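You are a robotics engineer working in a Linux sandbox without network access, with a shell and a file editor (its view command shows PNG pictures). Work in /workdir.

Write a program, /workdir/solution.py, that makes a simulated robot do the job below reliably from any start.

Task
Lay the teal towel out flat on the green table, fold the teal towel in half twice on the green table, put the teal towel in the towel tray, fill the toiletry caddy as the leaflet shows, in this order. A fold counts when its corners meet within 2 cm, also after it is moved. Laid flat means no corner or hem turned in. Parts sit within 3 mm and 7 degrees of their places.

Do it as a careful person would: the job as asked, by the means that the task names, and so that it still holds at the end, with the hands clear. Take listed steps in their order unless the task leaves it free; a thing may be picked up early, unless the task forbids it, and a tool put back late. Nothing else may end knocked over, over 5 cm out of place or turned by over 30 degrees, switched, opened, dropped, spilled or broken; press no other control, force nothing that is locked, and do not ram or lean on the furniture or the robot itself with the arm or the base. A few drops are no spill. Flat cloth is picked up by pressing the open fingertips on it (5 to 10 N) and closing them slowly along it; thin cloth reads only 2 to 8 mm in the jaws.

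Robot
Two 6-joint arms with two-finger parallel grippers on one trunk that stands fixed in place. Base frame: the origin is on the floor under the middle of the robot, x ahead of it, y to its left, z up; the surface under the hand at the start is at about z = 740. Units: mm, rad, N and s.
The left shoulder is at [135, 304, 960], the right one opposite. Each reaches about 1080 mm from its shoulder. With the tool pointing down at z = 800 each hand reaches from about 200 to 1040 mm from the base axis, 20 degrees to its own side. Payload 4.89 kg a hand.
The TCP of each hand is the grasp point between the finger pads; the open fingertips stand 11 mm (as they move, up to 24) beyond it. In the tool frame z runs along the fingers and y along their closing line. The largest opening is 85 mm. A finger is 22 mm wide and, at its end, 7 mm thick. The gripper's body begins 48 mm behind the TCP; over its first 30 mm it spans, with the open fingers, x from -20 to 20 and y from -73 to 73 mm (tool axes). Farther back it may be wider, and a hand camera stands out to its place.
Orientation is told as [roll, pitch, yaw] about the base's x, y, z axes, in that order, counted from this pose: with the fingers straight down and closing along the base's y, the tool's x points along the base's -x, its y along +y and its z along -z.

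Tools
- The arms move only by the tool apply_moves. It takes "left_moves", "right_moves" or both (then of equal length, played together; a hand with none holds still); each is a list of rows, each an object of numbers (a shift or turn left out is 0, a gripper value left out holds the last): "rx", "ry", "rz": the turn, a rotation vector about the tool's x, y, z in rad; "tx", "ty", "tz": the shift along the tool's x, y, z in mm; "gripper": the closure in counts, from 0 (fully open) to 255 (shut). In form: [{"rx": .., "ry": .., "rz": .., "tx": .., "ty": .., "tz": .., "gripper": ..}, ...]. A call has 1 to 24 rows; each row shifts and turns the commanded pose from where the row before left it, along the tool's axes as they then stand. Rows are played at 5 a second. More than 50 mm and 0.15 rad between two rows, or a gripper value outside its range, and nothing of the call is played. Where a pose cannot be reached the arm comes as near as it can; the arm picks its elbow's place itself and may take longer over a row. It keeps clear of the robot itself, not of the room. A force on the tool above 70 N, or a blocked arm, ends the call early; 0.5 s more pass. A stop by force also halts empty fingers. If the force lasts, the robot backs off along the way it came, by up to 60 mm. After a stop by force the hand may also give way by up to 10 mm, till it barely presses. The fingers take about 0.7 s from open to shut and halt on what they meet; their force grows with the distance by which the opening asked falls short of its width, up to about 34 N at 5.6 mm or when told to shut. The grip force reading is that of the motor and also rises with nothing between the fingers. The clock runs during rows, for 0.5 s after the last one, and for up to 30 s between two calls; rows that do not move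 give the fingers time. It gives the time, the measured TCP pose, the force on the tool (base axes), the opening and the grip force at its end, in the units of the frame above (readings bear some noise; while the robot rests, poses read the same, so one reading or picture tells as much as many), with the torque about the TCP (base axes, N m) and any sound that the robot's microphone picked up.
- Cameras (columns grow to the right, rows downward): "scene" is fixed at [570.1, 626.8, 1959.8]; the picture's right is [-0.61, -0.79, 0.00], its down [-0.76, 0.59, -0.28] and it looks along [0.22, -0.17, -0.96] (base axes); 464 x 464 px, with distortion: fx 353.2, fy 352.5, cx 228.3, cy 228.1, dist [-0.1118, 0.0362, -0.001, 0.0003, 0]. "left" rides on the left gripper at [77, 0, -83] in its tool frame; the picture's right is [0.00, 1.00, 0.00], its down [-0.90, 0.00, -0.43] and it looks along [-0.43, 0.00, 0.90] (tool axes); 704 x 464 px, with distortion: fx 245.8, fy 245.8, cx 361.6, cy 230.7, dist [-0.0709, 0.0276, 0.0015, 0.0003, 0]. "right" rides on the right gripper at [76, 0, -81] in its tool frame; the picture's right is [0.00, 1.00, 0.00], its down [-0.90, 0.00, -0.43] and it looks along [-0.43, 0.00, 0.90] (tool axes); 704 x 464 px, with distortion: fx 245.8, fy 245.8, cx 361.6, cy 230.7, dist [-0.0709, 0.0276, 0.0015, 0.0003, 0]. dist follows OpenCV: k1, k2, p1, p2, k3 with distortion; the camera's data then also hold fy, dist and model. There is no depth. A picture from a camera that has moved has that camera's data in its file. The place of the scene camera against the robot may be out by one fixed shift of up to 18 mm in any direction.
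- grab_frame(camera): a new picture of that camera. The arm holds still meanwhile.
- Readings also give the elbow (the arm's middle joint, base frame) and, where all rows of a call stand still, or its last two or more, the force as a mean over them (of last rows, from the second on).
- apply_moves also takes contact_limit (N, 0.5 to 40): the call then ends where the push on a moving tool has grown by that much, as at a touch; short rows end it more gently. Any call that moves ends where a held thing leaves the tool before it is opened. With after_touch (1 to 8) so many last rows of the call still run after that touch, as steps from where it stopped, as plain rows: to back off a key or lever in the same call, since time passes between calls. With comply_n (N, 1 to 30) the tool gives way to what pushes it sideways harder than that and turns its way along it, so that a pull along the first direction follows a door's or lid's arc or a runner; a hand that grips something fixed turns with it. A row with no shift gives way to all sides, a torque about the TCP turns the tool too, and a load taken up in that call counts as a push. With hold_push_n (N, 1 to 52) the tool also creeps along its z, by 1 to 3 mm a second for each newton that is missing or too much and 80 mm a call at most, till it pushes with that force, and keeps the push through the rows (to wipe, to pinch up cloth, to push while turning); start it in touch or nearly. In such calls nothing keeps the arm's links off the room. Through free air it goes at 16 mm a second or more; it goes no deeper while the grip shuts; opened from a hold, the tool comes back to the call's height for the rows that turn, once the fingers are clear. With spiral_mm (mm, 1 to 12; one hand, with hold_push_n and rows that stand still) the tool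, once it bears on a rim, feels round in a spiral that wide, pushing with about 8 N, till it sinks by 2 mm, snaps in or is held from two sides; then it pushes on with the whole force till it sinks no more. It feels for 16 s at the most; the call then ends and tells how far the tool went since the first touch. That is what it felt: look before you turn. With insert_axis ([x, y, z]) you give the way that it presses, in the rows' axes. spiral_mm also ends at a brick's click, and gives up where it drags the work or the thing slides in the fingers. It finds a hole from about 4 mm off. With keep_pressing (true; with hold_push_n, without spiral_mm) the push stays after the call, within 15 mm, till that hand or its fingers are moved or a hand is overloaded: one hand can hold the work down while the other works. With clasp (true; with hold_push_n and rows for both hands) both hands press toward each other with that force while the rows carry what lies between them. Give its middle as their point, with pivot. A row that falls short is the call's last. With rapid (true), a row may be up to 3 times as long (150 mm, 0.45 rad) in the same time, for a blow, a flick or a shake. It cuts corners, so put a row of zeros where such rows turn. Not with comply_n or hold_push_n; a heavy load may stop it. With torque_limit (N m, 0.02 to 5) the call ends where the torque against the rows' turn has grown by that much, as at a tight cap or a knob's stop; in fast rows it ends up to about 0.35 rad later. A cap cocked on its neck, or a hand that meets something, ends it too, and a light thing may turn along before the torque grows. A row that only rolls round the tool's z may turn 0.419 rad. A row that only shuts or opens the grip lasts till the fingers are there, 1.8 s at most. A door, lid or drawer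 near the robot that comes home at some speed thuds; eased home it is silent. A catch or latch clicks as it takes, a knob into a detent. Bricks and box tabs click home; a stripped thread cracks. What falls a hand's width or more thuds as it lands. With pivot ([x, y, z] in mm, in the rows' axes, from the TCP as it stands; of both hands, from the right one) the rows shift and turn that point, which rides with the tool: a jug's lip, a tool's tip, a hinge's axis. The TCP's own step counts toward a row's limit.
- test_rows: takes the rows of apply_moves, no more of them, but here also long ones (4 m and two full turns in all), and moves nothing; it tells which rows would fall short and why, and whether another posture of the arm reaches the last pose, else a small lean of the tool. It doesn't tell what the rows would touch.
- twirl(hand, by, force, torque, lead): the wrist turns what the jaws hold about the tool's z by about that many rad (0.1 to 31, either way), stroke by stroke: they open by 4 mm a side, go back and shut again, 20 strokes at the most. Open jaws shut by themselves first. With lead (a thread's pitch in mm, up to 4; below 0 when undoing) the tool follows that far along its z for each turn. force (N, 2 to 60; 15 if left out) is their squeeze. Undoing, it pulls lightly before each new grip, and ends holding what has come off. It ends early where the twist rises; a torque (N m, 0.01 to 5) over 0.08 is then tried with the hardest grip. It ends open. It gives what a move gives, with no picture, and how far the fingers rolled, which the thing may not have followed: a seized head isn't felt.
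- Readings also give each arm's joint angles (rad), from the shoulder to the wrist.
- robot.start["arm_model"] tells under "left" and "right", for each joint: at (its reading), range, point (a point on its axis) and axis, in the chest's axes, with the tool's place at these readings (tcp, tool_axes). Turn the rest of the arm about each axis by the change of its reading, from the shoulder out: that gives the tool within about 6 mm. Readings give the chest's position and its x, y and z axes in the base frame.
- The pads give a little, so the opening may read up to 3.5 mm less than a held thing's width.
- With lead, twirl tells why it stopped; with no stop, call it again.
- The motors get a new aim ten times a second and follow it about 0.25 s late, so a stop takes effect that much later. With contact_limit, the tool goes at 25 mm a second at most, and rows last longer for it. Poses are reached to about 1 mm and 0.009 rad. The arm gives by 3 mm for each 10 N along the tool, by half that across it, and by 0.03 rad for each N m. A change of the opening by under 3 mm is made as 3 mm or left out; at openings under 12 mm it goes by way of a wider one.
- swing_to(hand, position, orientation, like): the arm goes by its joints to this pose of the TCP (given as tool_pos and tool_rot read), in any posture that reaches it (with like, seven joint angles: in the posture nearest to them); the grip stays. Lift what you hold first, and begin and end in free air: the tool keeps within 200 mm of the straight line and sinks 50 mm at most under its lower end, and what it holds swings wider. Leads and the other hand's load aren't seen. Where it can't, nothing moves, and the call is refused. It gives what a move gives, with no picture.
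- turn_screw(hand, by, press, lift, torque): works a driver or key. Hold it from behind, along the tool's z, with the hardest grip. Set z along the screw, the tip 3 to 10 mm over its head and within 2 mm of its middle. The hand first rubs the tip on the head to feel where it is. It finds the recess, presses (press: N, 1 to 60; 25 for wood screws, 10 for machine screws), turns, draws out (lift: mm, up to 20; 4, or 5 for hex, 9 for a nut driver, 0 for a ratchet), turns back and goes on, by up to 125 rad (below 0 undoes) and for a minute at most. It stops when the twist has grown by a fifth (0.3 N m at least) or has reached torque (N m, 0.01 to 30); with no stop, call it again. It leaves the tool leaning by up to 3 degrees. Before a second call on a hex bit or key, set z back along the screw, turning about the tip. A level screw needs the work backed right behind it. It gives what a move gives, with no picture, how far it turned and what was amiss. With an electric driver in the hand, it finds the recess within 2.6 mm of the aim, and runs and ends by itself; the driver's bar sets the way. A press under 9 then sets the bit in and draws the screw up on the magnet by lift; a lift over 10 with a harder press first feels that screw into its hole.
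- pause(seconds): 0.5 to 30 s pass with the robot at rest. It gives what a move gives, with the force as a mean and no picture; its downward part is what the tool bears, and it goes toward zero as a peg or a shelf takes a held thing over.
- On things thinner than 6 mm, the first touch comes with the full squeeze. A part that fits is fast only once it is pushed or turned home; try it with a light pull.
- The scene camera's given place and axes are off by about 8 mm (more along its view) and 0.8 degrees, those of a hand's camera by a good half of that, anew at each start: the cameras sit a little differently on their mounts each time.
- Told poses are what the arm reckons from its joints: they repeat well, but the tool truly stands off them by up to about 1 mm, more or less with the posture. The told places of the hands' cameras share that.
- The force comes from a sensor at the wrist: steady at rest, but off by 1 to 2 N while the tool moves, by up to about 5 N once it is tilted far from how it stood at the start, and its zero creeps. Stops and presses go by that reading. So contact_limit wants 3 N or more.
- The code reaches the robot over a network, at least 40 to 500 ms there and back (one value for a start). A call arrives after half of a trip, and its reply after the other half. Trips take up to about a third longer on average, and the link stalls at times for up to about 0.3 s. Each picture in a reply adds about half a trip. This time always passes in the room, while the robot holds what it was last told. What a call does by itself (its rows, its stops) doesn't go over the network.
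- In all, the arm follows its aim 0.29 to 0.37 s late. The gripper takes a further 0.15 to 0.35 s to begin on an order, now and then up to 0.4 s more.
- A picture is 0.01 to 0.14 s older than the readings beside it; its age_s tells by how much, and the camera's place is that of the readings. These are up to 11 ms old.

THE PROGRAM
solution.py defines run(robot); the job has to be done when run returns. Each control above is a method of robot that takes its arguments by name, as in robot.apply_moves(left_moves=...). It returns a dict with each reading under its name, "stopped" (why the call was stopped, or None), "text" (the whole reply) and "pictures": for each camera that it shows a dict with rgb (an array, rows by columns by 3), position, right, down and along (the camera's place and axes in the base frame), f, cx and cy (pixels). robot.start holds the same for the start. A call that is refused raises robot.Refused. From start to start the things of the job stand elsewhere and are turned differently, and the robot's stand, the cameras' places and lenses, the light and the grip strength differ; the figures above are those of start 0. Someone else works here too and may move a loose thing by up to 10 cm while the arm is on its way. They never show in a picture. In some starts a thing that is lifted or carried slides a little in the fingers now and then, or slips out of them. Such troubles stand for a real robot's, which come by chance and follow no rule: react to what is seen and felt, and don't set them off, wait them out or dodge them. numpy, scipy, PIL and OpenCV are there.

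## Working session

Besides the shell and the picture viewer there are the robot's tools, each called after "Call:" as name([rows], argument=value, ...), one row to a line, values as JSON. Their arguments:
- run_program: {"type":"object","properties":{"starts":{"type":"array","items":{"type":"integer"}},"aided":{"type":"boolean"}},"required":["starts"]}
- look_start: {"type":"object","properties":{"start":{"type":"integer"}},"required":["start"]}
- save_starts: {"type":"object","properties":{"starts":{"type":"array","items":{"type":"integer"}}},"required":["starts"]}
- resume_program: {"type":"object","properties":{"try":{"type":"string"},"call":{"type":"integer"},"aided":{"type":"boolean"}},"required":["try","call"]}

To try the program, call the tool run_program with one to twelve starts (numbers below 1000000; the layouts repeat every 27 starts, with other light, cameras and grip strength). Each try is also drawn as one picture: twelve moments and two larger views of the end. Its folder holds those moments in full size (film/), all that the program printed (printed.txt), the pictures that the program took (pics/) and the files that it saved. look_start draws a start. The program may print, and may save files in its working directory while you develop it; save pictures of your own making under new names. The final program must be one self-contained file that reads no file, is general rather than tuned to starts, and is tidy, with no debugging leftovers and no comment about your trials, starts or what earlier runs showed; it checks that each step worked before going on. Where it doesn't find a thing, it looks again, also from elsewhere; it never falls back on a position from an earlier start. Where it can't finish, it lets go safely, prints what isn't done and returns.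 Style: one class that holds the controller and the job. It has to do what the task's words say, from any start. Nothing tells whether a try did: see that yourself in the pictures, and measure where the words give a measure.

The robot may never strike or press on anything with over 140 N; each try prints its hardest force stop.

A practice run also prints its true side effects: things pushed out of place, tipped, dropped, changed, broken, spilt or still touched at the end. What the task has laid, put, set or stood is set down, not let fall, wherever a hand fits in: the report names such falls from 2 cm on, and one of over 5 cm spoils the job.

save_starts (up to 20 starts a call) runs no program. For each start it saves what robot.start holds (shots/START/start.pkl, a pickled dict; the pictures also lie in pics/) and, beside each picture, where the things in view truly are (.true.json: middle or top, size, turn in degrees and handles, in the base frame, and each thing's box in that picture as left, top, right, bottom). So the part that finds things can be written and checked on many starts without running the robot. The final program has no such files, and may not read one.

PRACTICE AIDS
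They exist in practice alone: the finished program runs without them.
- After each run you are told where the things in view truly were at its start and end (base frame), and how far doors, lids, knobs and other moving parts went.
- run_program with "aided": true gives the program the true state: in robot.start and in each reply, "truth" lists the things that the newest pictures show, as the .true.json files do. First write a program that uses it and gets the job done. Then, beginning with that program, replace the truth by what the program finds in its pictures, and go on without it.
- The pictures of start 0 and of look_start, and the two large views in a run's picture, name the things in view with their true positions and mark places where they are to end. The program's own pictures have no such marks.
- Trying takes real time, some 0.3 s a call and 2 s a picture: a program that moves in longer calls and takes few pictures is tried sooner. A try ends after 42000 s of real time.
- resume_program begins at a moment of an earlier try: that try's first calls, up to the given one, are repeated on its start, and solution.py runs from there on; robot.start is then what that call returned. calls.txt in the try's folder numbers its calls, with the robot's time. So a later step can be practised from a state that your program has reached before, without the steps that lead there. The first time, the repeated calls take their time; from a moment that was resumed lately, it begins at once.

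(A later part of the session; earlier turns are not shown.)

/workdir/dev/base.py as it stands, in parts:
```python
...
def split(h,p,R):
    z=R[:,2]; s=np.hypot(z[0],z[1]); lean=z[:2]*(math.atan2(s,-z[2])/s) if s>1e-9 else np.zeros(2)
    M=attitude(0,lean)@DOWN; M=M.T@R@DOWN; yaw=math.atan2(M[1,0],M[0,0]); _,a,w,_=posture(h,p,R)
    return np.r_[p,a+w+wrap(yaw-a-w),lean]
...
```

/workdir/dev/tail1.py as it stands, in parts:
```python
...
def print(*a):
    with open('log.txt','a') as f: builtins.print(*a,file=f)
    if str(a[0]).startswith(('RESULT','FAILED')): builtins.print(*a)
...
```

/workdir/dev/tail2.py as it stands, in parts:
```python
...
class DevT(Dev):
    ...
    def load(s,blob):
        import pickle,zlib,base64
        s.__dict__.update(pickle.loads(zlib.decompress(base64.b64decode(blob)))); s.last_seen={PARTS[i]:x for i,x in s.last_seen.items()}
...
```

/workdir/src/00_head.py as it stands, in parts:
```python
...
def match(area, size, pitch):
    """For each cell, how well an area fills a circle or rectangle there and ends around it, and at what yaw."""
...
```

Call:
run_program(starts=[2,22,15,5,0,9,13,1,16,12,7,20], aided=true)

```text
start 2: the program ran to its end; ended at 502 s after 200 calls; force stops 0; side effects: none; picture: runs/030_start2/film.png
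truly, at the start (base frame, mm): teal towel middle [887.0, 243.0, 764.0], its own corners [[1000.0, 244.0, 743.0], [863.0, 190.0, 742.0], [845.0, 120.0, 749.0], [907.0, 394.0, 746.0]], 26% lying open; green table top [1029.0, 103.0, 740.0], turned -135.0 degrees; towel tray inside top [1074.0, 487.0, 746.0], turned -141.0 degrees; toiletry caddy middle [668.0, -135.0, 759.0], turned 63.0 degrees; shampoo bottle middle [705.0, 72.0, 787.0], turned -135.0 degrees; conditioner bottle middle [749.0, 25.0, 787.0], turned -22.0 degrees; shower gel bottle middle [649.0, 16.0, 787.0], turned -135.0 degrees; body lotion bottle middle [561.0, 10.0, 787.0], turned 180.0 degrees; soap dish middle [655.0, 121.0, 759.0], turned -135.0 degrees; lavender soap middle [606.0, 171.0, 758.0], turned -135.0 degrees; cotton bud pot middle [600.0, 65.0, 774.0], turned -135.0 degrees; pot lid middle [537.0, 123.0, 757.0], turned -161.0 degrees; lip balm tin middle [470.0, 59.0, 760.0], turned 90.0 degrees; toiletries board middle [651.0, 14.0, 744.0], turned -135.0 degrees
truly, at the end (base frame, mm): teal towel middle [788.0, 273.0, 746.0], its own corners [[824.0, 446.0, 750.0], [819.0, 449.0, 745.0], [613.0, 238.0, 743.0], [616.0, 240.0, 749.0]], 51% lying open; green table top [1029.0, 103.0, 740.0], turned -135.0 degrees; towel tray inside top [1074.0, 487.0, 746.0], turned -141.0 degrees; toiletry caddy middle [668.0, -135.0, 759.0], turned 63.0 degrees; shampoo bottle middle [705.0, 72.0, 787.0], turned -135.0 degrees; conditioner bottle middle [749.0, 25.0, 787.0], turned -22.0 degrees; shower gel bottle middle [649.0, 16.0, 787.0], turned -135.0 degrees; soap dish middle [655.0, 121.0, 759.0], turned -135.0 degrees; lavender soap middle [606.0, 171.0, 758.0], turned -135.0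 degrees; cotton bud pot middle [600.0, 65.0, 774.0], turned -135.0 degrees; pot lid middle [537.0, 123.0, 757.0], turned -161.0 degrees; lip balm tin middle [470.0, 59.0, 760.0], turned 90.0 degrees; toiletries board middle [651.0, 14.0, 744.0], turned -135.0 degrees; towel tray middle [1074.0, 487.0, 754.0], turned -141.0 degrees
RESULT variant 0
RESULT flat t463
FAILED the towel does not lie folded in its tray

start 22: the program ran to its end; ended at 475 s after 195 calls; force stops 0; side effects: none; picture: runs/030_start22/film.png
truly, at the start (base frame, mm): teal towel middle [816.0, 455.0, 764.0], its own corners [[929.0, 456.0, 743.0], [792.0, 402.0, 742.0], [774.0, 332.0, 749.0], [836.0, 606.0, 746.0]], 26% lying open; green table top [958.0, 315.0, 740.0], turned -135.0 degrees; towel tray inside top [1060.0, 661.0, 746.0], turned -118.0 degrees; toiletry caddy middle [714.0, 178.0, 759.0], turned 64.0 degrees; shampoo bottle middle [634.0, 284.0, 787.0], turned -135.0 degrees; conditioner bottle middle [543.0, 116.0, 787.0], turned -21.0 degrees; shower gel bottle middle [578.0, 228.0, 787.0], turned -135.0 degrees; body lotion bottle middle [491.0, 226.0, 787.0], turned -167.0 degrees; soap dish middle [585.0, 333.0, 759.0], turned -135.0 degrees; lavender soap middle [525.0, 383.0, 758.0], turned 160.0 degrees; cotton bud pot middle [529.0, 277.0, 774.0], turned -135.0 degrees; pot lid middle [479.0, 327.0, 757.0], turned -135.0 degrees; lip balm tin middle [454.0, 272.0, 760.0], turned -59.0 degrees; toiletries board middle [580.0, 226.0, 744.0], turned -135.0 degrees
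truly, at the end (base frame, mm): teal towel middle [1031.0, 678.0, 763.0], its own corners [[916.0, 644.0, 759.0], [919.0, 650.0, 766.0], [920.0, 655.0, 749.0], [912.0, 647.0, 753.0]], 24% lying open; green table top [958.0, 315.0, 740.0], turned -135.0 degrees; towel tray inside top [1060.0, 661.0, 746.0], turned -118.0 degrees; toiletry caddy middle [714.0, 178.0, 759.0], turned 64.0 degrees; shampoo bottle middle [634.0, 284.0, 787.0], turned -135.0 degrees; conditioner bottle middle [543.0, 116.0, 787.0], turned -21.0 degrees; shower gel bottle middle [578.0, 228.0, 787.0], turned -135.0 degrees; body lotion bottle middle [491.0, 226.0, 787.0], turned -167.0 degrees; soap dish middle [584.0, 333.0, 759.0], turned -135.0 degrees; lavender soap middle [525.0, 383.0, 758.0], turned 160.0 degrees; cotton bud pot middle [529.0, 277.0, 774.0], turned -135.0 degrees; pot lid middle [479.0, 327.0, 757.0], turned -135.0 degrees; lip balm tin middle [454.0, 272.0, 760.0], turned -59.0 degrees; toiletries board middle [580.0, 226.0, 744.0], turned -135.0 degrees; towel tray middle [1060.0, 661.0, 754.0], turned -118.0 degrees
RESULT variant 0
RESULT flat t281
RESULT fold1 True box(206,308) t329 top-bottom [[6.0, 3.0], [1.0, 3.0]]
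RESULT fold2 True box(152,209) t408 max 12 (2,-12,6) (-2,-11,13) (-4,-6,19)
RESULT fold2 False box(157,210) t470 max 12 (-11,0,4) (-11,5,10) (-4,3,17)
RESULT fold2 False box(159,207) t474 max 12 (-11,0,4) (-11,5,10) (-4,3,17)
FAILED the towel does not lie folded in its tray

start 15: the program ran to its end; ended at 669 s after 239 calls; force stops 0; side effects: none; picture: runs/030_start15/film.png
truly, at the start (base frame, mm): teal towel middle [887.0, 242.0, 764.0], its own corners [[1000.0, 244.0, 743.0], [863.0, 189.0, 742.0], [845.0, 120.0, 749.0], [907.0, 394.0, 746.0]], 26% lying open; green table top [1029.0, 103.0, 740.0], turned -135.0 degrees; towel tray inside top [1115.0, 445.0, 746.0], turned -162.0 degrees; toiletry caddy middle [763.0, -48.0, 759.0], turned -145.0 degrees; shampoo bottle middle [685.0, 39.0, 787.0], turned 114.0 degrees; conditioner bottle middle [578.0, -52.0, 787.0], turned -107.0 degrees; shower gel bottle middle [625.0, -13.0, 787.0], turned 1.0 degrees; body lotion bottle middle [549.0, 31.0, 787.0], turned -157.0 degrees; soap dish middle [649.0, 116.0, 759.0], turned -137.0 degrees; lavender soap middle [582.0, 155.0, 758.0], turned 118.0 degrees; cotton bud pot middle [591.0, 62.0, 774.0], turned -137.0 degrees; pot lid middle [543.0, 113.0, 757.0], turned -137.0 degrees; lip balm tin middle [485.0, 59.0, 760.0], turned -137.0 degrees; toiletries board middle [640.0, 9.0, 744.0], turned -137.0 degrees
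truly, at the end (base frame, mm): teal towel middle [875.0, 189.0, 744.0], its own corners [[1129.0, 168.0, 743.0], [816.0, 435.0, 749.0], [625.0, 207.0, 743.0], [908.0, 46.0, 749.0]], 95% lying open; green table top [1029.0, 103.0, 740.0], turned -135.0 degrees; towel tray inside top [1115.0, 445.0, 746.0], turned -162.0 degrees; toiletry caddy middle [763.0, -48.0, 759.0], turned -145.0 degrees; shampoo bottle middle [685.0, 39.0, 787.0], turned 114.0 degrees; conditioner bottle middle [578.0, -52.0, 787.0], turned -107.0 degrees; shower gel bottle middle [625.0, -13.0, 787.0], turned 1.0 degrees; body lotion bottle middle [549.0, 31.0, 787.0], turned -157.0 degrees; soap dish middle [649.0, 116.0, 759.0], turned -137.0 degrees; lavender soap middle [582.0, 155.0, 758.0], turned 118.0 degrees; cotton bud pot middle [591.0, 62.0, 774.0], turned -137.0 degrees; pot lid middle [543.0, 113.0, 757.0], turned -137.0 degrees; lip balm tin middle [485.0, 59.0, 760.0], turned -137.0 degrees; toiletries board middle [640.0, 9.0, 744.0], turned -137.0 degrees; caddy leaflet middle [1159.0, -79.0, 873.0], turned -138.0 degrees; towel tray middle [1115.0, 445.0, 754.0], turned -162.0 degrees
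RESULT variant 0
FAILED the towel does not lie folded in its tray

start 5: the program ran to its end; ended at 403 s after 175 calls; force stops 0; side effects: none; picture: runs/030_start5/film.png
truly, at the start (base frame, mm): teal towel middle [887.0, 242.0, 764.0], its own corners [[1000.0, 244.0, 743.0], [863.0, 189.0, 742.0], [845.0, 120.0, 749.0], [907.0, 394.0, 746.0]], 26% lying open; green table top [1029.0, 103.0, 740.0], turned -135.0 degrees; towel tray inside top [1095.0, 444.0, 746.0], turned -165.0 degrees; toiletry caddy middle [727.0, -62.0, 759.0], turned -135.0 degrees; shampoo bottle middle [658.0, 7.0, 787.0], turned -121.0 degrees; conditioner bottle middle [612.0, -31.0, 787.0], turned -45.0 degrees; shower gel bottle middle [531.0, -77.0, 755.0], turned 135.0 degrees; body lotion bottle middle [544.0, 9.0, 787.0], turned -135.0 degrees; soap dish middle [655.0, 121.0, 759.0], turned -135.0 degrees; lavender soap middle [591.0, 157.0, 758.0], turned -45.0 degrees; cotton bud pot middle [594.0, 41.0, 774.0], turned -24.0 degrees; pot lid middle [533.0, 129.0, 757.0], turned -48.0 degrees; lip balm tin middle [484.0, 61.0, 760.0], turned -81.0 degrees; toiletries board middle [651.0, 14.0, 744.0], turned -135.0 degrees
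truly, at the end (base frame, mm): teal towel middle [1091.0, 479.0, 761.0], its own corners [[988.0, 526.0, 772.0], [978.0, 525.0, 764.0], [973.0, 518.0, 753.0], [983.0, 517.0, 749.0]], 26% lying open; green table top [1029.0, 103.0, 740.0], turned -135.0 degrees; towel tray inside top [1095.0, 444.0, 746.0], turned -165.0 degrees; toiletry caddy middle [727.0, -62.0, 759.0], turned -135.0 degrees; shampoo bottle middle [658.0, 7.0, 787.0], turned -121.0 degrees; conditioner bottle middle [612.0, -31.0, 787.0], turned -45.0 degrees; shower gel bottle middle [531.0, -77.0, 755.0], turned 135.0 degrees; body lotion bottle middle [544.0, 9.0, 787.0], turned -135.0 degrees; soap dish middle [654.0, 120.0, 759.0], turned -135.0 degrees; lavender soap middle [591.0, 157.0, 758.0], turned -45.0 degrees; cotton bud pot middle [594.0, 41.0, 774.0], turned -23.0 degrees; pot lid middle [533.0, 129.0, 757.0], turned -48.0 degrees; lip balm tin middle [484.0, 61.0, 760.0], turned -81.0 degrees; toiletries board middle [651.0, 14.0, 744.0], turned -135.0 degrees; towel tray middle [1095.0, 444.0, 754.0], turned -165.0 degrees
RESULT variant 0
RESULT flat t223
RESULT fold1 True box(207,305) t265 top-bottom [[7.0, 14.0], [1.0, 3.0]]
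RESULT fold2 True box(148,209) t338 max 15 (1,-4,6) (4,1,17) (-4,10,26)
RESULT fold2 False box(155,213) t398 max 17 (-6,-8,4) (2,-9,15) (10,-3,23)
RESULT fold2 True box(156,214) t402 max 17 (-6,-8,4) (2,-9,15) (10,-3,23)
RESULT done t402

start 0: the program ran to its end; ended at 607 s after 231 calls; force stops 0; side effects: none; picture: runs/030_start0/film.png
truly, at the start (base frame, mm): teal towel middle [816.0, 455.0, 764.0], its own corners [[929.0, 456.0, 743.0], [792.0, 402.0, 742.0], [774.0, 332.0, 749.0], [836.0, 606.0, 746.0]], 26% lying open; green table top [958.0, 315.0, 740.0], turned -135.0 degrees; towel tray inside top [1087.0, 709.0, 746.0], turned -140.0 degrees; toiletry caddy middle [656.0, 150.0, 759.0], turned -135.0 degrees; shampoo bottle middle [634.0, 284.0, 787.0], turned -135.0 degrees; conditioner bottle middle [497.0, 162.0, 787.0], turned -158.0 degrees; shower gel bottle middle [578.0, 228.0, 787.0], turned -135.0 degrees; body lotion bottle middle [460.0, 209.0, 787.0], turned -175.0 degrees; soap dish middle [585.0, 333.0, 759.0], turned -135.0 degrees; lavender soap middle [535.0, 383.0, 758.0], turned -135.0 degrees; cotton bud pot middle [533.0, 260.0, 774.0], turned -112.0 degrees; pot lid middle [456.0, 320.0, 757.0], turned -138.0 degrees; lip balm tin middle [400.0, 268.0, 760.0], turned -82.0 degrees; toiletries board middle [580.0, 226.0, 744.0], turned -135.0 degrees
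truly, at the end (base frame, mm): teal towel middle [710.0, 480.0, 746.0], its own corners [[742.0, 654.0, 743.0], [749.0, 651.0, 748.0], [543.0, 446.0, 749.0], [531.0, 450.0, 743.0]], 52% lying open; green table top [958.0, 315.0, 740.0], turned -135.0 degrees; towel tray inside top [1087.0, 709.0, 746.0], turned -140.0 degrees; toiletry caddy middle [656.0, 150.0, 759.0], turned -135.0 degrees; shampoo bottle middle [634.0, 284.0, 787.0], turned -135.0 degrees; shower gel bottle middle [578.0, 228.0, 787.0], turned -135.0 degrees; soap dish middle [585.0, 333.0, 759.0], turned -135.0 degrees; lavender soap middle [535.0, 383.0, 758.0], turned -135.0 degrees; cotton bud pot middle [533.0, 260.0, 774.0], turned -112.0 degrees; pot lid middle [456.0, 320.0, 757.0], turned -138.0 degrees; lip balm tin middle [400.0, 268.0, 760.0], turned -82.0 degrees; toiletries board middle [580.0, 226.0, 744.0], turned -135.0 degrees; towel tray middle [1087.0, 709.0, 754.0], turned -140.0 degrees
RESULT variant 0
RESULT flat t564
FAILED the towel does not lie folded in its tray

start 9: the program ran to its end; ended at 489 s after 185 calls; force stops 0; side effects: none; picture: runs/030_start9/film.png
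truly, at the start (base frame, mm): teal towel middle [851.0, 349.0, 764.0], its own corners [[964.0, 350.0, 743.0], [827.0, 296.0, 742.0], [810.0, 226.0, 749.0], [872.0, 500.0, 746.0]], 26% lying open; green table top [993.0, 209.0, 740.0], turned -135.0 degrees; towel tray inside top [1063.0, 575.0, 746.0], turned -137.0 degrees; toiletry caddy middle [670.0, -3.0, 759.0], turned 135.0 degrees; shampoo bottle middle [670.0, 178.0, 787.0], turned -135.0 degrees; conditioner bottle middle [430.0, 167.0, 787.0], turned -70.0 degrees; shower gel bottle middle [614.0, 122.0, 787.0], turned -135.0 degrees; body lotion bottle middle [518.0, 103.0, 787.0], turned -35.0 degrees; soap dish middle [620.0, 227.0, 759.0], turned -135.0 degrees; lavender soap middle [571.0, 277.0, 758.0], turned -135.0 degrees; cotton bud pot middle [564.0, 171.0, 774.0], turned -135.0 degrees; pot lid middle [506.0, 235.0, 757.0], turned 156.0 degrees; lip balm tin middle [465.0, 124.0, 760.0], turned 33.0 degrees; toiletries board middle [615.0, 120.0, 744.0], turned -135.0 degrees
truly, at the end (base frame, mm): teal towel middle [950.0, 351.0, 755.0], its own corners [[756.0, 291.0, 743.0], [846.0, 344.0, 774.0], [1055.0, 373.0, 779.0], [980.0, 413.0, 742.0]], 32% lying open; green table top [993.0, 209.0, 740.0], turned -135.0 degrees; towel tray inside top [1063.0, 575.0, 746.0], turned -137.0 degrees; toiletry caddy middle [670.0, -3.0, 759.0], turned 135.0 degrees; shampoo bottle middle [670.0, 178.0, 787.0], turned -135.0 degrees; conditioner bottle middle [430.0, 167.0, 787.0], turned -70.0 degrees; shower gel bottle middle [614.0, 122.0, 787.0], turned -135.0 degrees; body lotion bottle middle [518.0, 103.0, 787.0], turned -35.0 degrees; soap dish middle [620.0, 227.0, 759.0], turned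 -135.0 degrees; lavender soap middle [571.0, 277.0, 758.0], turned -135.0 degrees; cotton bud pot middle [564.0, 171.0, 774.0], turned -135.0 degrees; pot lid middle [506.0, 235.0, 757.0], turned 156.0 degrees; lip balm tin middle [465.0, 124.0, 760.0], turned 33.0 degrees; toiletries board middle [615.0, 120.0, 744.0], turned -135.0 degrees; towel tray middle [1063.0, 575.0, 754.0], turned -137.0 degrees; caddy leaflet middle [1095.0, -46.0, 873.0], turned -141.0 degrees
RESULT variant 0
FAILED the towel does not lie folded in its tray

start 13: the program ran to its end; ended at 557 s after 202 calls; force stops 0; side effects: none; picture: runs/030_start13/film.png
truly, at the start (base frame, mm): teal towel middle [816.0, 455.0, 764.0], its own corners [[929.0, 456.0, 743.0], [792.0, 402.0, 742.0], [774.0, 332.0, 749.0], [836.0, 606.0, 746.0]], 26% lying open; green table top [958.0, 315.0, 740.0], turned -135.0 degrees; towel tray inside top [1056.0, 699.0, 746.0], turned -130.0 degrees; toiletry caddy middle [656.0, 150.0, 759.0], turned -135.0 degrees; shampoo bottle middle [634.0, 284.0, 787.0], turned -135.0 degrees; conditioner bottle middle [426.0, 168.0, 755.0], turned -54.0 degrees; shower gel bottle middle [578.0, 228.0, 787.0], turned -135.0 degrees; body lotion bottle middle [543.0, 182.0, 787.0], turned 100.0 degrees; soap dish middle [585.0, 333.0, 759.0], turned -135.0 degrees; lavender soap middle [535.0, 383.0, 758.0], turned -135.0 degrees; cotton bud pot middle [529.0, 277.0, 774.0], turned -135.0 degrees; pot lid middle [474.0, 338.0, 757.0], turned -75.0 degrees; lip balm tin middle [431.0, 257.0, 760.0], turned 171.0 degrees; toiletries board middle [580.0, 226.0, 744.0], turned -135.0 degrees
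truly, at the end (base frame, mm): teal towel middle [869.0, 463.0, 756.0], its own corners [[730.0, 544.0, 747.0], [927.0, 455.0, 787.0], [880.0, 558.0, 743.0], [704.0, 361.0, 744.0]], 37% lying open; green table top [958.0, 315.0, 740.0], turned -135.0 degrees; towel tray inside top [1056.0, 699.0, 746.0], turned -130.0 degrees; toiletry caddy middle [656.0, 150.0, 759.0], turned -135.0 degrees; shampoo bottle middle [634.0, 284.0, 787.0], turned -135.0 degrees; conditioner bottle middle [426.0, 168.0, 755.0], turned -54.0 degrees; shower gel bottle middle [578.0, 228.0, 787.0], turned -135.0 degrees; body lotion bottle middle [543.0, 182.0, 787.0], turned 100.0 degrees; soap dish middle [585.0, 333.0, 759.0], turned -135.0 degrees; lavender soap middle [535.0, 383.0, 758.0], turned -135.0 degrees; cotton bud pot middle [529.0, 277.0, 774.0], turned -135.0 degrees; pot lid middle [474.0, 338.0, 757.0], turned -75.0 degrees; lip balm tin middle [431.0, 257.0, 760.0], turned 171.0 degrees; toiletries board middle [580.0, 226.0, 744.0], turned -135.0 degrees; towel tray middle [1056.0, 699.0, 754.0], turned -130.0 degrees; caddy leaflet middle [1084.0, 135.0, 873.0], turned -136.0 degrees
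RESULT variant 1
RESULT flat t242
FAILED the towel does not lie folded in its tray

start 1: the program ran to its end; ended at 582 s after 196 calls; force stops 0; side effects: none; picture: runs/030_start1/film.png
truly, at the start (base frame, mm): teal towel middle [851.0, 278.0, 765.0], its own corners [[964.0, 280.0, 743.0], [827.0, 225.0, 742.0], [810.0, 155.0, 750.0], [864.0, 405.0, 777.0]], 26% lying open; green table top [993.0, 138.0, 740.0], turned -135.0 degrees; towel tray inside top [1042.0, 469.0, 746.0], turned -111.0 degrees; toiletry caddy middle [656.0, -51.0, 759.0], turned -134.0 degrees; shampoo bottle middle [670.0, 107.0, 787.0], turned -135.0 degrees; conditioner bottle middle [558.0, -5.0, 787.0], turned -135.0 degrees; shower gel bottle middle [600.0, 67.0, 787.0], turned 122.0 degrees; body lotion bottle middle [506.0, 14.0, 787.0], turned 58.0 degrees; soap dish middle [620.0, 156.0, 759.0], turned -135.0 degrees; lavender soap middle [571.0, 206.0, 758.0], turned -135.0 degrees; cotton bud pot middle [554.0, 105.0, 774.0], turned 158.0 degrees; pot lid middle [515.0, 150.0, 757.0], turned -135.0 degrees; lip balm tin middle [453.0, 126.0, 760.0], turned 142.0 degrees; toiletries board middle [615.0, 50.0, 744.0], turned -135.0 degrees
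truly, at the end (base frame, mm): teal towel middle [877.0, 289.0, 753.0], its own corners [[697.0, 231.0, 746.0], [918.0, 300.0, 743.0], [970.0, 196.0, 743.0], [774.0, 278.0, 748.0]], 38% lying open; green table top [993.0, 138.0, 740.0], turned -135.0 degrees; towel tray inside top [1042.0, 469.0, 746.0], turned -111.0 degrees; toiletry caddy middle [656.0, -51.0, 759.0], turned -134.0 degrees; shampoo bottle middle [670.0, 107.0, 787.0], turned -135.0 degrees; conditioner bottle middle [558.0, -5.0, 787.0], turned -135.0 degrees; shower gel bottle middle [600.0, 67.0, 787.0], turned 122.0 degrees; soap dish middle [620.0, 156.0, 759.0], turned -135.0 degrees; lavender soap middle [571.0, 206.0, 758.0], turned -135.0 degrees; cotton bud pot middle [554.0, 105.0, 774.0], turned 158.0 degrees; pot lid middle [515.0, 150.0, 757.0], turned -135.0 degrees; lip balm tin middle [453.0, 126.0, 760.0], turned 142.0 degrees; toiletries board middle [615.0, 50.0, 744.0], turned -135.0 degrees; towel tray middle [1042.0, 469.0, 754.0], turned -111.0 degrees; caddy leaflet middle [1140.0, -88.0, 873.0], turned -136.0 degrees
RESULT variant 1
FAILED the towel does not lie folded in its tray

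start 16: the program ran to its end; ended at 810 s after 280 calls; force stops 0; side effects: none; picture: runs/030_start16/film.png
truly, at the start (base frame, mm): teal towel middle [887.0, 243.0, 764.0], its own corners [[1000.0, 244.0, 743.0], [863.0, 190.0, 742.0], [845.0, 120.0, 749.0], [907.0, 394.0, 746.0]], 26% lying open; green table top [1029.0, 103.0, 740.0], turned -135.0 degrees; towel tray inside top [1111.0, 481.0, 746.0], turned -115.0 degrees; toiletry caddy middle [679.0, -137.0, 759.0], turned -140.0 degrees; shampoo bottle middle [655.0, 110.0, 787.0], turned 79.0 degrees; conditioner bottle middle [623.0, -23.0, 787.0], turned -148.0 degrees; shower gel bottle middle [789.0, -22.0, 787.0], turned -44.0 degrees; body lotion bottle middle [518.0, -4.0, 787.0], turned -161.0 degrees; soap dish middle [600.0, 60.0, 759.0], turned 53.0 degrees; lavender soap middle [606.0, 171.0, 758.0], turned -135.0 degrees; cotton bud pot middle [729.0, 11.0, 774.0], turned 41.0 degrees; pot lid middle [535.0, 110.0, 757.0], turned -161.0 degrees; lip balm tin middle [494.0, 59.0, 760.0], turned -135.0 degrees; toiletries board middle [651.0, 14.0, 744.0], turned -135.0 degrees
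truly, at the end (base frame, mm): teal towel middle [903.0, 222.0, 758.0], its own corners [[845.0, 289.0, 743.0], [906.0, 69.0, 748.0], [861.0, 98.0, 744.0], [824.0, 257.0, 743.0]], 30% lying open; green table top [1029.0, 103.0, 740.0], turned -135.0 degrees; towel tray inside top [1111.0, 481.0, 746.0], turned -115.0 degrees; toiletry caddy middle [679.0, -137.0, 759.0], turned -140.0 degrees; shampoo bottle middle [655.0, 110.0, 787.0], turned 79.0 degrees; conditioner bottle middle [623.0, -23.0, 787.0], turned -148.0 degrees; shower gel bottle middle [789.0, -22.0, 787.0], turned -44.0 degrees; body lotion bottle middle [518.0, -4.0, 787.0], turned -161.0 degrees; soap dish middle [600.0, 60.0, 759.0], turned 53.0 degrees; lavender soap middle [606.0, 171.0, 758.0], turned -135.0 degrees; cotton bud pot middle [729.0, 11.0, 774.0], turned 41.0 degrees; pot lid middle [535.0, 110.0, 757.0], turned -161.0 degrees; lip balm tin middle [494.0, 59.0, 760.0], turned -135.0 degrees; caddy leaflet middle [1119.0, -150.0, 873.0], turned -126.0 degrees; toiletries board middle [651.0, 14.0, 744.0], turned -135.0 degrees; towel tray middle [1111.0, 481.0, 754.0], turned -115.0 degrees
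RESULT variant 1
FAILED the towel does not lie folded in its tray

start 12: the program ran to its end; ended at 494 s after 192 calls; force stops 0; side effects: none; picture: runs/030_start12/film.png
truly, at the start (base frame, mm): teal towel middle [851.0, 278.0, 764.0], its own corners [[964.0, 280.0, 743.0], [827.0, 225.0, 742.0], [810.0, 155.0, 749.0], [872.0, 429.0, 746.0]], 26% lying open; green table top [993.0, 138.0, 740.0], turned -135.0 degrees; towel tray inside top [1104.0, 468.0, 746.0], turned -163.0 degrees; toiletry caddy middle [726.0, 9.0, 759.0], turned 47.0 degrees; shampoo bottle middle [670.0, 107.0, 787.0], turned -135.0 degrees; conditioner bottle middle [578.0, -52.0, 787.0], turned -100.0 degrees; shower gel bottle middle [614.0, 51.0, 787.0], turned -135.0 degrees; body lotion bottle middle [507.0, 21.0, 787.0], turned 30.0 degrees; soap dish middle [620.0, 156.0, 759.0], turned -135.0 degrees; lavender soap middle [571.0, 206.0, 758.0], turned -135.0 degrees; cotton bud pot middle [564.0, 100.0, 774.0], turned -135.0 degrees; pot lid middle [515.0, 150.0, 757.0], turned -135.0 degrees; lip balm tin middle [463.0, 105.0, 760.0], turned 67.0 degrees; toiletries board middle [615.0, 49.0, 744.0], turned -135.0 degrees
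truly, at the end (base frame, mm): teal towel middle [949.0, 305.0, 757.0], its own corners [[939.0, 279.0, 748.0], [818.0, 372.0, 755.0], [788.0, 289.0, 746.0], [1030.0, 389.0, 765.0]], 33% lying open; green table top [993.0, 138.0, 740.0], turned -135.0 degrees; towel tray inside top [1104.0, 468.0, 746.0], turned -163.0 degrees; toiletry caddy middle [726.0, 9.0, 759.0], turned 47.0 degrees; shampoo bottle middle [670.0, 107.0, 787.0], turned -135.0 degrees; conditioner bottle middle [578.0, -52.0, 787.0], turned -100.0 degrees; shower gel bottle middle [614.0, 51.0, 787.0], turned -135.0 degrees; soap dish middle [620.0, 156.0, 759.0], turned -135.0 degrees; lavender soap middle [571.0, 206.0, 758.0], turned -135.0 degrees; cotton bud pot middle [564.0, 100.0, 774.0], turned -135.0 degrees; pot lid middle [515.0, 150.0, 757.0], turned -135.0 degrees; lip balm tin middle [463.0, 105.0, 760.0], turned 67.0 degrees; toiletries board middle [615.0, 49.0, 744.0], turned -135.0 degrees; towel tray middle [1104.0, 468.0, 754.0], turned -163.0 degrees; caddy leaflet middle [1132.0, -100.0, 873.0], turned -145.0 degrees
RESULT variant 1
RESULT flat t214
RESULT fold1 True box(206,305) t267 top-bottom [[10.0, 7.0], [4.0, 4.0]]
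RESULT fold2 True box(150,211) t346 max 15 (6,-6,5) (-1,-8,10) (-5,5,21)
RESULT fold2 False box(175,205) t412 max 106 (96,44,3) (0,0,6) (7,8,14)
RESULT fold2 False box(178,205) t417 max 106 (96,44,3) (0,0,6) (7,8,14)
FAILED the towel does not lie folded in its tray

start 7: the program ran to its end; ended at 612 s after 246 calls; force stops 0; side effects: none; picture: runs/030_start7/film.png
truly, at the start (base frame, mm): teal towel middle [816.0, 455.0, 764.0], its own corners [[929.0, 456.0, 743.0], [792.0, 402.0, 742.0], [774.0, 332.0, 749.0], [836.0, 606.0, 746.0]], 26% lying open; green table top [958.0, 315.0, 740.0], turned -135.0 degrees; towel tray inside top [1061.0, 731.0, 746.0], turned -135.0 degrees; toiletry caddy middle [651.0, 149.0, 759.0], turned -133.0 degrees; shampoo bottle middle [625.0, 282.0, 787.0], turned -133.0 degrees; conditioner bottle middle [494.0, 172.0, 787.0], turned -76.0 degrees; shower gel bottle middle [563.0, 243.0, 787.0], turned -153.0 degrees; body lotion bottle middle [466.0, 215.0, 787.0], turned -133.0 degrees; soap dish middle [574.0, 330.0, 759.0], turned -133.0 degrees; lavender soap middle [523.0, 378.0, 758.0], turned -133.0 degrees; cotton bud pot middle [520.0, 272.0, 774.0], turned -133.0 degrees; pot lid middle [455.0, 313.0, 757.0], turned -53.0 degrees; lip balm tin middle [415.0, 263.0, 760.0], turned -133.0 degrees; toiletries board middle [572.0, 223.0, 744.0], turned -133.0 degrees
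truly, at the end (base frame, mm): teal towel middle [797.0, 401.0, 761.0], its own corners [[661.0, 425.0, 743.0], [932.0, 310.0, 743.0], [856.0, 469.0, 772.0], [742.0, 450.0, 744.0]], 29% lying open; green table top [958.0, 315.0, 740.0], turned -135.0 degrees; towel tray inside top [1061.0, 731.0, 746.0], turned -135.0 degrees; toiletry caddy middle [651.0, 149.0, 759.0], turned -133.0 degrees; shampoo bottle middle [625.0, 282.0, 787.0], turned -133.0 degrees; conditioner bottle middle [494.0, 172.0, 787.0], turned -76.0 degrees; shower gel bottle middle [563.0, 243.0, 787.0], turned -153.0 degrees; body lotion bottle middle [466.0, 215.0, 787.0], turned -133.0 degrees; soap dish middle [574.0, 330.0, 759.0], turned -133.0 degrees; lavender soap middle [523.0, 378.0, 758.0], turned -133.0 degrees; cotton bud pot middle [520.0, 272.0, 774.0], turned -133.0 degrees; pot lid middle [455.0, 313.0, 757.0], turned -53.0 degrees; lip balm tin middle [415.0, 263.0, 760.0], turned -133.0 degrees; caddy leaflet middle [1085.0, 82.0, 873.0], turned -133.0 degrees; toiletries board middle [572.0, 223.0, 744.0], turned -133.0 degrees
RESULT variant 1
FAILED the towel does not lie folded in its tray

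start 20: the program ran to its end; ended at 490 s after 191 calls; force stops 0; side effects: none; picture: runs/030_start20/film.png
truly, at the start (base frame, mm): teal towel middle [887.0, 243.0, 764.0], its own corners [[1000.0, 244.0, 743.0], [863.0, 190.0, 742.0], [845.0, 120.0, 750.0], [903.0, 384.0, 761.0]], 26% lying open; green table top [1029.0, 103.0, 740.0], turned -135.0 degrees; towel tray inside top [1095.0, 436.0, 746.0], turned -113.0 degrees; toiletry caddy middle [721.0, -70.0, 759.0], turned -137.0 degrees; shampoo bottle middle [703.0, 64.0, 787.0], turned -137.0 degrees; conditioner bottle middle [588.0, -44.0, 787.0], turned -137.0 degrees; shower gel bottle middle [416.0, 26.0, 755.0], turned 132.0 degrees; body lotion bottle middle [523.0, -12.0, 787.0], turned -132.0 degrees; soap dish middle [655.0, 115.0, 759.0], turned -137.0 degrees; lavender soap middle [669.0, 18.0, 758.0], turned -62.0 degrees; cotton bud pot middle [598.0, 61.0, 774.0], turned -137.0 degrees; pot lid middle [550.0, 112.0, 757.0], turned -137.0 degrees; lip balm tin middle [518.0, 63.0, 760.0], turned -165.0 degrees; toiletries board middle [647.0, 9.0, 744.0], turned -137.0 degrees
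truly, at the end (base frame, mm): teal towel middle [752.0, 305.0, 746.0], its own corners [[797.0, 477.0, 747.0], [791.0, 479.0, 742.0], [576.0, 273.0, 738.0], [581.0, 283.0, 748.0]], 51% lying open; green table top [1029.0, 103.0, 740.0], turned -135.0 degrees; towel tray inside top [1095.0, 436.0, 746.0], turned -113.0 degrees; toiletry caddy middle [721.0, -70.0, 759.0], turned -137.0 degrees; shampoo bottle middle [703.0, 64.0, 787.0], turned -137.0 degrees; conditioner bottle middle [588.0, -44.0, 787.0], turned -137.0 degrees; shower gel bottle middle [416.0, 26.0, 755.0], turned 132.0 degrees; body lotion bottle middle [523.0, -12.0, 787.0], turned -132.0 degrees; soap dish middle [655.0, 115.0, 759.0], turned -137.0 degrees; lavender soap middle [669.0, 18.0, 758.0], turned -62.0 degrees; cotton bud pot middle [598.0, 61.0, 774.0], turned -137.0 degrees; pot lid middle [550.0, 112.0, 757.0], turned -137.0 degrees; lip balm tin middle [518.0, 63.0, 760.0], turned -165.0 degrees; toiletries board middle [647.0, 9.0, 744.0], turned -137.0 degrees
RESULT variant 1
RESULT flat t326
RESULT fold1 True box(207,307) t376 top-bottom [[13.0, 1.0], [4.0, 5.0]]
RESULT fold1 True box(211,307) t436 top-bottom [[11.0, -2.0], [4.0, 6.0]]
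FAILED the towel does not lie folded in its tray
```

```bash
cd /workdir; L() { grep "pinch\|tail\|SEE\|^[a-zR]\|found\|drape\|,170) |\|,169) |\|,171) |" runs/$1/log.txt | grep -v "^caddy\|variant" | sed 's/ open [0-9.]*//; s/ top [0-9]*//; s/^#[0-9]* //; s/ OFF([-0-9,]*)//' | cut -c1-100; }; for s in 2 22 15 5 0 9 13 16 12 7; do echo == $s; L 030_start$s | tail -n +2 | sed '/SEE/q'; done
```

```text
== 2
t94 pinch l(108,140,3) o6.0
t115  carry l(203,295,169) | (142,224,3) (-186,115,3) (8,190,3) (201,289,175)
t122 tail (-188,115) f6 in 37 d 462
t138 pinch r(-170,129,2) o6.0
      found [-93.8 122.1] f3
t180 pinch l(-87,141,3) o6.0
t195   drape {'lead': -37.5, 'width': 258.8}
t209 SEE (-50,49,3) (-171,444,5) (92,438,5) (91,30,3)
== 22
t102 pinch l(117,140,3) o5.5
t123  carry l(213,294,170) | (153,134,12) (-82,112,3) (-123,217,3) (210,296,171)
t152  carry l(211,295,169) | (130,250,3) (-142,91,3) (98,121,3) (214,291,171)
t154 tail (-145,92) f6 in -5 d 443
t168 pinch r(-114,90,6) o3.1
      found [-74.3 110.3] f3
t206 pinch l(-66,128,5) o5.5
t221   drape {'lead': -18.0, 'width': 256.9}
t237 SEE (-173,127,3) (-84,487,44) (177,461,6) (116,52,3)
== 15
t95 pinch l(107,140,3) o3.9
t125 tail (-191,105) f4 in 39 d 461
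t140 pinch r(-174,119,3) o6.6
      found [-75.6 118. ] f4
t180 pinch l(-70,136,3) o3.9
t196   drape {'lead': -20.1, 'width': 236.3}
t212 SEE (-21,70,3) (-131,471,3) (122,459,5) (118,50,4)
== 5
t95 pinch l(108,140,3) o5.5
t116  carry l(201,295,169) | (133,219,3) (-200,135,3) (-13,189,3) (196,293,177)
t146 tail (-171,107) f5 in 36 d 449
t160 pinch r(-152,121,4) o5.5
      found [-118.9  129.4] f3
t194 pinch l(-111,148,4) o3.6
t210   drape {'lead': -6.6, 'width': 262.3}
t223 SEE (-185,23,5) (-201,437,16) (87,448,7) (112,41,3)
== 0
t97 pinch l(100,140,3) o5.5
t118  carry l(192,299,170) | (136,243,3) (-192,103,3) (-5,195,3) (187,301,179)
t124 tail (-193,103) f5 in 38 d 463
t130 pinch r(-216,129,143) o34.7
the fingers did not catch the towel
t156 SEE (-102,270,3) (-66,85,3) (-38,179,3) (-119,435,7)
== 9
t104 pinch l(99,141,4) o5.5
t126  carry l(194,298,171) | (154,181,8) (-110,175,6) (-30,213,3) (191,300,170)
t134 tail (-146,108) f7 in 39 d 425
t144 pinch r(-129,121,7) o6.4
a corner of the towel is not where it should be
t201 SEE (-113,142,8) (-62,362,9) (-96,361,3) (14,167,4)
== 13
t115 pinch l(101,139,3) o6.1
t133  carry l(194,295,170) | (84,239,4) (-167,110,7) (-102,163,8) (194,291,180)
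t140 tail (-165,110) f6 in 27 d 438
t165 pinch r(-151,120,8) o3.2
      found [-117.2   80.8] f3
t207 pinch l(-109,98,4) o5.6
t224   drape {'lead': -11.1, 'width': 277.5}
t242 SEE (-193,15,4) (-206,433,9) (85,445,8) (104,33,3)
== 16
t100 pinch l(118,141,3) o6.4
t117  carry l(214,296,170) | (121,240,4) (-142,79,6) (-3,59,4) (216,297,170)
t148 tail (-175,96) f5 in 52 d 467
t163 pinch r(-163,112,4) o6.9
      found [-82.7 122.3] f5
t206 pinch l(-77,141,4) o6.9
t223   drape {'lead': -40.4, 'width': 269.4}
t238 SEE (-47,42,3) (-166,436,4) (105,428,4) (100,17,3)
== 12
t101 pinch l(128,141,3) o4.0
t118  carry l(221,298,169) | (120,246,4) (-127,106,7) (-70,158,8) (221,295,177)
t126 tail (-128,106) f5 in 30 d 433
t141 pinch r(-106,118,2) o6.4
      found [-73.7 128. ] f4
t181 pinch l(-64,146,4) o5.6
t198   drape {'lead': -11.7, 'width': 259.6}
t214 SEE (-129,17,4) (-144,433,13) (146,443,8) (168,36,4)
== 7
t98 pinch l(108,140,4) o5.9
t139 tail (-159,70) f8 in 52 d 449
t147 pinch r(-327,181,151) o0.0
the fingers did not catch the towel
t173 SEE (-52,266,3) (-50,87,3) (-20,174,3) (-62,387,35)
```

```bash
cd /workdir; for s in 0 7; do echo == $s; sed -n '/ tail /,/did not/p' runs/030_start$s/log.txt | sed '/did not/q' | cut -c1-330; done; L() { grep -v "caddy\|force on the tool\|flatspot\|hardest" runs/$1/log.txt | sed 's/ open [0-9.]*//; s/ top [0-9]*//; s/^#[0-9]* //; s/ OFF([-0-9,]*)//' | cut -c1-120; }; for s in 2 5 16 12; do echo == $s; L 030_start$s | sed -n '/pinch r/,/drape/p' | sed '/drape/q' | grep -v "NEAR\|found\|pinch"| tail -n +2; done
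```

```text
== 0
#55 t124 tail (-193,103) f5 in 38 d 463
#60 t130 pinch r(-216,129,143) o34.7
the fingers did not catch the towel
== 7
#61 t139 tail (-159,70) f8 in 52 d 449
#67 t147 pinch r(-327,181,151) o0.0
the fingers did not catch the towel
== 2
t149  carry r(-248,127,379) l(195,-37,380) | (53,0,193) (-260,127,370) (-113,66,156) (197,-36,387)
t154  carry r(-160,360,56) l(282,199,55) | (83,83,10) (-171,357,47) (-93,121,3) (281,197,63)
t158  letgo (81,87,10) (-171,357,47) (-94,121,3) (278,215,14)
t185  carry l(86,142,456) r(-139,139,459) | (-68,211,105) (-153,137,454) (101,142,455) (61,179,58)
t188  carry r(-144,-85,424) l(82,-85,425) | (-45,-17,76) (-158,-81,419) (96,-86,421) (80,-54,31)
t195  carry r(-180,216,105) l(82,215,105) | (-84,-5,-86) (-173,210,92) (97,214,102) (43,-7,-132)
t195   drape {'lead': -37.5, 'width': 258.8}
== 5
t167  carry r(-251,126,379) l(180,-32,380) | (55,24,166) (-264,124,365) (-150,36,168) (174,-37,389)
t172  carry r(-167,360,55) l(265,201,54) | (77,83,5) (-180,356,41) (-116,128,3) (259,193,60)
t175  letgo (77,85,5) (-180,356,41) (-120,129,3) (271,206,11)
t199  carry l(81,141,456) r(-146,140,460) | (-187,96,80) (-162,139,451) (92,149,449) (99,132,66)
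t202  carry r(-146,-86,424) l(79,-85,424) | (-174,-123,41) (-162,-82,415) (88,-79,415) (111,-79,40)
t210  carry r(-185,215,104) l(80,215,104) | (-196,-14,-137) (-204,213,100) (90,222,95) (98,-18,-132)
t210   drape {'lead': -6.6, 'width': 262.3}
== 16
t174  carry r(-236,125,380) F6 l(211,-39,380) | (48,-47,195) (-239,123,375) (-102,62,152) (212,-39,378)
t179  carry r(-151,362,56) l(298,196,56) | (93,81,7) (-153,359,52) (-80,121,5) (299,196,54)
t183  letgo (91,85,7) (-154,359,52) (-82,122,5) (288,222,9)
t212  carry l(94,144,457) r(-131,141,460) | (-21,138,103) (-134,139,457) (105,143,468) (82,153,52)
t215  carry r(-131,-85,424) l(94,-85,424) | (-44,37,80) (-135,-85,420) (106,-84,434) (91,-41,24)
t223  carry r(-176,215,104) l(93,216,105) | (-77,-3,-98) (-156,201,98) (105,216,115) (52,-8,-147)
t223   drape {'lead': -40.4, 'width': 269.4}
== 12
t148  carry r(-197,124,379) l(220,-27,380) | (88,-16,162) (-211,123,367) (-109,28,163) (218,-29,388)
t153  carry r(-109,361,56) l(306,209,56) | (121,71,4) (-122,358,44) (-75,127,3) (303,204,63)
t157  letgo (121,71,4) (-122,358,44) (-75,127,3) (317,202,11)
t187  carry l(136,140,455) r(-89,141,460) | (-113,69,84) (-105,141,451) (148,143,449) (132,101,60)
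t190  carry r(-92,-85,425) l(133,-85,425) | (-124,-140,46) (-107,-82,415) (143,-84,414) (152,-99,32)
t198  carry r(-128,215,104) l(133,215,105) | (-149,-20,-140) (-146,213,102) (143,216,95) (146,-20,-140)
t198   drape {'lead': -11.7, 'width': 259.6}
```

```bash
cd /workdir; for s in 0 7; do echo == $s; grep -n "" runs/030_start$s/log.txt | sed -n '/pinch l/,/did not/p' | sed '/did not/q' | cut -c1-200 | tail -n 9;  done; sed -n 52,62p runs/030_start0/calls.txt; python3 - <<'E'
import json,glob
for s in (0,7):
    for f in sorted(glob.glob(f'/workdir/runs/030_start{s}/pics/*_right.json'))[7:10]:
        print(s,f[-14:],json.load(open(f))['position'])
E
```

```text
== 0
9:#46 t97 pinch l(100,140,3) o5.5
10:#50 t110  carry l(-203,79,588) | (-188,152,348) (-224,69,95) (-172,47,213) (-206,83,598) open 0.12 top 604
11:#52 t118  carry l(192,299,170) | (136,243,3) (-192,103,3) (-5,195,3) (187,301,179) open 0.62 top 185
12:#55 t124 tail (-193,103) f5 in 38 d 463
13:#60 t130 pinch r(-216,129,143) o34.7
14:the fingers did not catch the towel
== 7
9:#47 t98 pinch l(108,140,4) o5.9
10:#50 t107  carry l(-203,82,590) | (-121,105,339) (-190,71,88) (-239,66,198) (-202,83,589) open 0.11 top 598
11:#52 t114  carry l(186,297,167) | (87,242,4) (-176,79,5) (-16,67,5) (187,298,167) open 0.38 top 176
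12:#57 t130  carry l(-205,81,589) | (-284,66,338) (-219,78,81) (-171,96,197) (-205,79,588) open 0.11 top 599
13:#59 t138  carry l(188,296,172) | (88,279,3) (-166,114,6) (-27,188,3) (189,294,170) open 0.52 top 181
14:#61 t139 tail (-159,70) f8 in 52 d 449
15:#67 t147 pinch r(-327,181,151) o0.0
16:the fingers did not catch the towel
52 118.3 s apply_moves
53 123.5 s apply_moves
54 124.4 s apply_moves
55 124.6 s grab_frame
56 126.6 s apply_moves
57 127.5 s apply_moves
58 128.5 s apply_moves
59 129.5 s apply_moves
60 130.4 s apply_moves
61 131.8 s apply_moves
62 132.7 s apply_moves
0 071_right.json [531.1, 304.2, 1038.1]
0 106_right.json [592.1, 368.9, 1050.1]
0 115_right.json [592.2, 370.3, 1048.7]
7 071_right.json [513.0, 281.3, 1041.0]
7 079_right.json [513.0, 281.1, 1041.2]
7 131_right.json [573.8, 279.6, 1092.1]
```

```bash
cd /workdir; python3 - <<'E'
import re
for s in (2,15,0,9,13,1,16,7,20,22):
    out=[]
    for l in open(f'runs/030_start{s}/log.txt'):
        if ' SEE ' in l: out.append('\n   '+re.search(r't\d+',l).group()+' op'+re.search(r'open (\S+)',l).group(1))
        elif ' pinch ' in l: out.append(' '.join(re.findall(r'[lr]\(\S+ o\S+',l)))
        elif ' tail ' in l: out.append('T'+''.join(re.findall(r' f\d+| d \d+',l)).replace(' ',''))
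        elif re.search(r'carry l\(\S+,(1[67]\d)\)',l): out.append('lay')
        elif 'drape {' in l: out.append('drape')
        elif re.match(r'[a-z]',l) and not l.startswith('caddy'): out.append('!'+l.strip()[:32])
        elif 'RESULT flat' in l: out.append('FLAT')
    print(s,' '.join(out[:]).split('\n',2)[-1] if s not in(1,20) else ' '.join(out))
E
```

```text
2    t209 op0.8 l(76,42,3) o5.6 lay Tf7d410 
   t261 op0.39 l(-107,124,6) o4.3 !the towel slipped from the finge 
   t291 op0.37 l(-78,56,6) o5.2 lay lay Tf8d463 r(-134,47,3) o5.6 l(-59,147,4) o4.1 drape 
   t425 op0.96 r(-185,59,3) o4.1 l(83,44,4) o4.1 drape 
   t463 op0.99 FLAT r(-186,44,3) o6.0 l(82,43,4) o6.0 drape
15    t212 op0.82 l(105,62,3) o5.5 lay Tf7d407 
   t267 op0.36 l(-63,74,11) o7.0 lay Tf4d415 
   t326 op0.42 l(-130,130,3) o4.7 lay lay Tf9d436 r(-136,95,7) o2.0 !a corner of the towel is not whe 
   t453 op0.3 l(-55,104,8) o6.6 lay lay Tf7d400 
   t529 op0.36 l(-118,147,3) o7.0 lay lay Tf5d427 r(-124,118,7) o7.4 l(-78,179,3) o6.2 drape
0    t156 op0.44 l(-85,83,6) o4.4 lay lay lay !the towel's lowest corner did no 
   t258 op0.27 l(-99,381,3) o6.0 lay Tf7d445 r(-157,120,7) o5.5 l(-88,145,4) o6.0 drape 
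   t384 op0.8 l(65,68,4) o5.3 !the towel slipped from the finge 
   t431 op0.79 l(74,60,3) o3.9 lay Tf9d432 r(-143,143,9) o6.4 l(-107,213,6) o6.0 drape 
   t564 op1.0 FLAT r(-172,18,8) o5.3 l(88,53,6) o2.8 drape
9    t201 op0.34 l(43,173,6) o6.7 lay lay lay !the towel's lowest corner did no 
   t324 op0.3 l(-49,132,5) o0.0 !the fingers did not catch the to 
   t350 op0.28 l(-57,134,7) o0.0 !the fingers did not catch the to 
   t378 op0.28 l(-62,143,8) o0.0 !the fingers did not catch the to 
   t402 op0.27 l(-72,159,15) o6.1 lay lay lay Tf8d371
13    t242 op1.0 FLAT r(-175,24,10) o6.7 l(87,40,3) o6.1 !the towel slipped from the finge 
   t293 op0.31 l(24,167,9) o8.3 lay lay lay !the towel's lowest corner did no 
   t409 op0.32 l(-108,116,6) o0.0 !the fingers did not catch the to 
   t433 op0.33 l(-120,103,4) o2.9 lay Tf5d477 r(-249,131,156) o35.5 !the fingers did not catch the to 
   t511 op0.27 l(-43,94,7) o5.1 lay Tf8d408
1 
   t94 op0.26 l(5,160,4) o0.0 !the fingers did not catch the to 
   t123 op0.26 l(80,129,5) o2.7 lay lay lay !the towel's lowest corner did no 
   t234 op0.33 l(73,128,5) o3.9 lay Tf8d426 r(-131,169,4) o6.6 !a corner of the towel is not whe 
   t352 op0.29 l(-3,126,6) o3.1 lay lay Tf5d402 
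   t441 op0.36 l(-51,91,6) o5.9 lay Tf4d412 
   t505 op0.34 l(-94,131,3) o2.7 lay lay Tf6d418
16    t238 op0.83 l(89,29,3) o6.4 lay Tf9d472 r(-145,80,4) o6.9 l(-67,144,4) o6.0 drape 
   t367 op0.83 l(95,42,3) o4.3 lay Tf7d471 r(-158,113,4) o4.3 l(-74,146,4) o4.1 drape 
   t480 op0.79 l(92,47,3) o6.0 lay Tf9d471 r(-161,117,4) o7.1 l(-79,141,4) o6.4 drape 
   t608 op0.74 l(87,25,3) o6.4 lay lay Tf6d418 
   t695 op0.42 l(-119,143,7) o8.0 lay lay lay !the towel's lowest corner did no
7    t173 op0.43 l(-75,55,12) o7.6 !the towel slipped from the finge 
   t208 op0.43 l(21,343,8) o3.1 lay lay lay !the towel's lowest corner did no 
   t308 op0.3 l(63,131,6) o7.3 lay lay lay !the towel's lowest corner did no 
   t411 op0.36 l(-15,141,4) o8.4 lay lay lay !the towel's lowest corner did no 
   t515 op0.33 l(-69,67,11) o6.7 lay lay lay !the towel's lowest corner did no
20 
   t82 op0.26 l(73,105,6) o0.0 !the fingers did not catch the to 
   t105 op0.27 l(-78,176,9) o8.2 lay lay Tf5d378 
   t196 op0.41 l(-5,66,6) o7.5 lay Tf7d427 r(-105,112,4) o6.5 l(-92,209,6) o6.1 drape 
   t326 op0.99 FLAT r(-173,104,3) o2.7 l(91,60,4) o7.1 drape 
   t376 op0.52 r(-165,152,4) o10.9 !the fingers caught only one laye 
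   t436 op0.51 r(-170,153,5) o7.5 !the fingers caught only one laye
22    t237 op0.92 r(-155,133,5) o6.5 l(102,66,5) o5.5 drape 
   t281 op1.0 FLAT r(-154,95,6) o5.5 l(111,62,4) o6.0 drape 
   t329 op0.51 r(-170,147,5) o10.8 
   t408 op0.27 
   t470 op0.24 
   t474 op0.24
```

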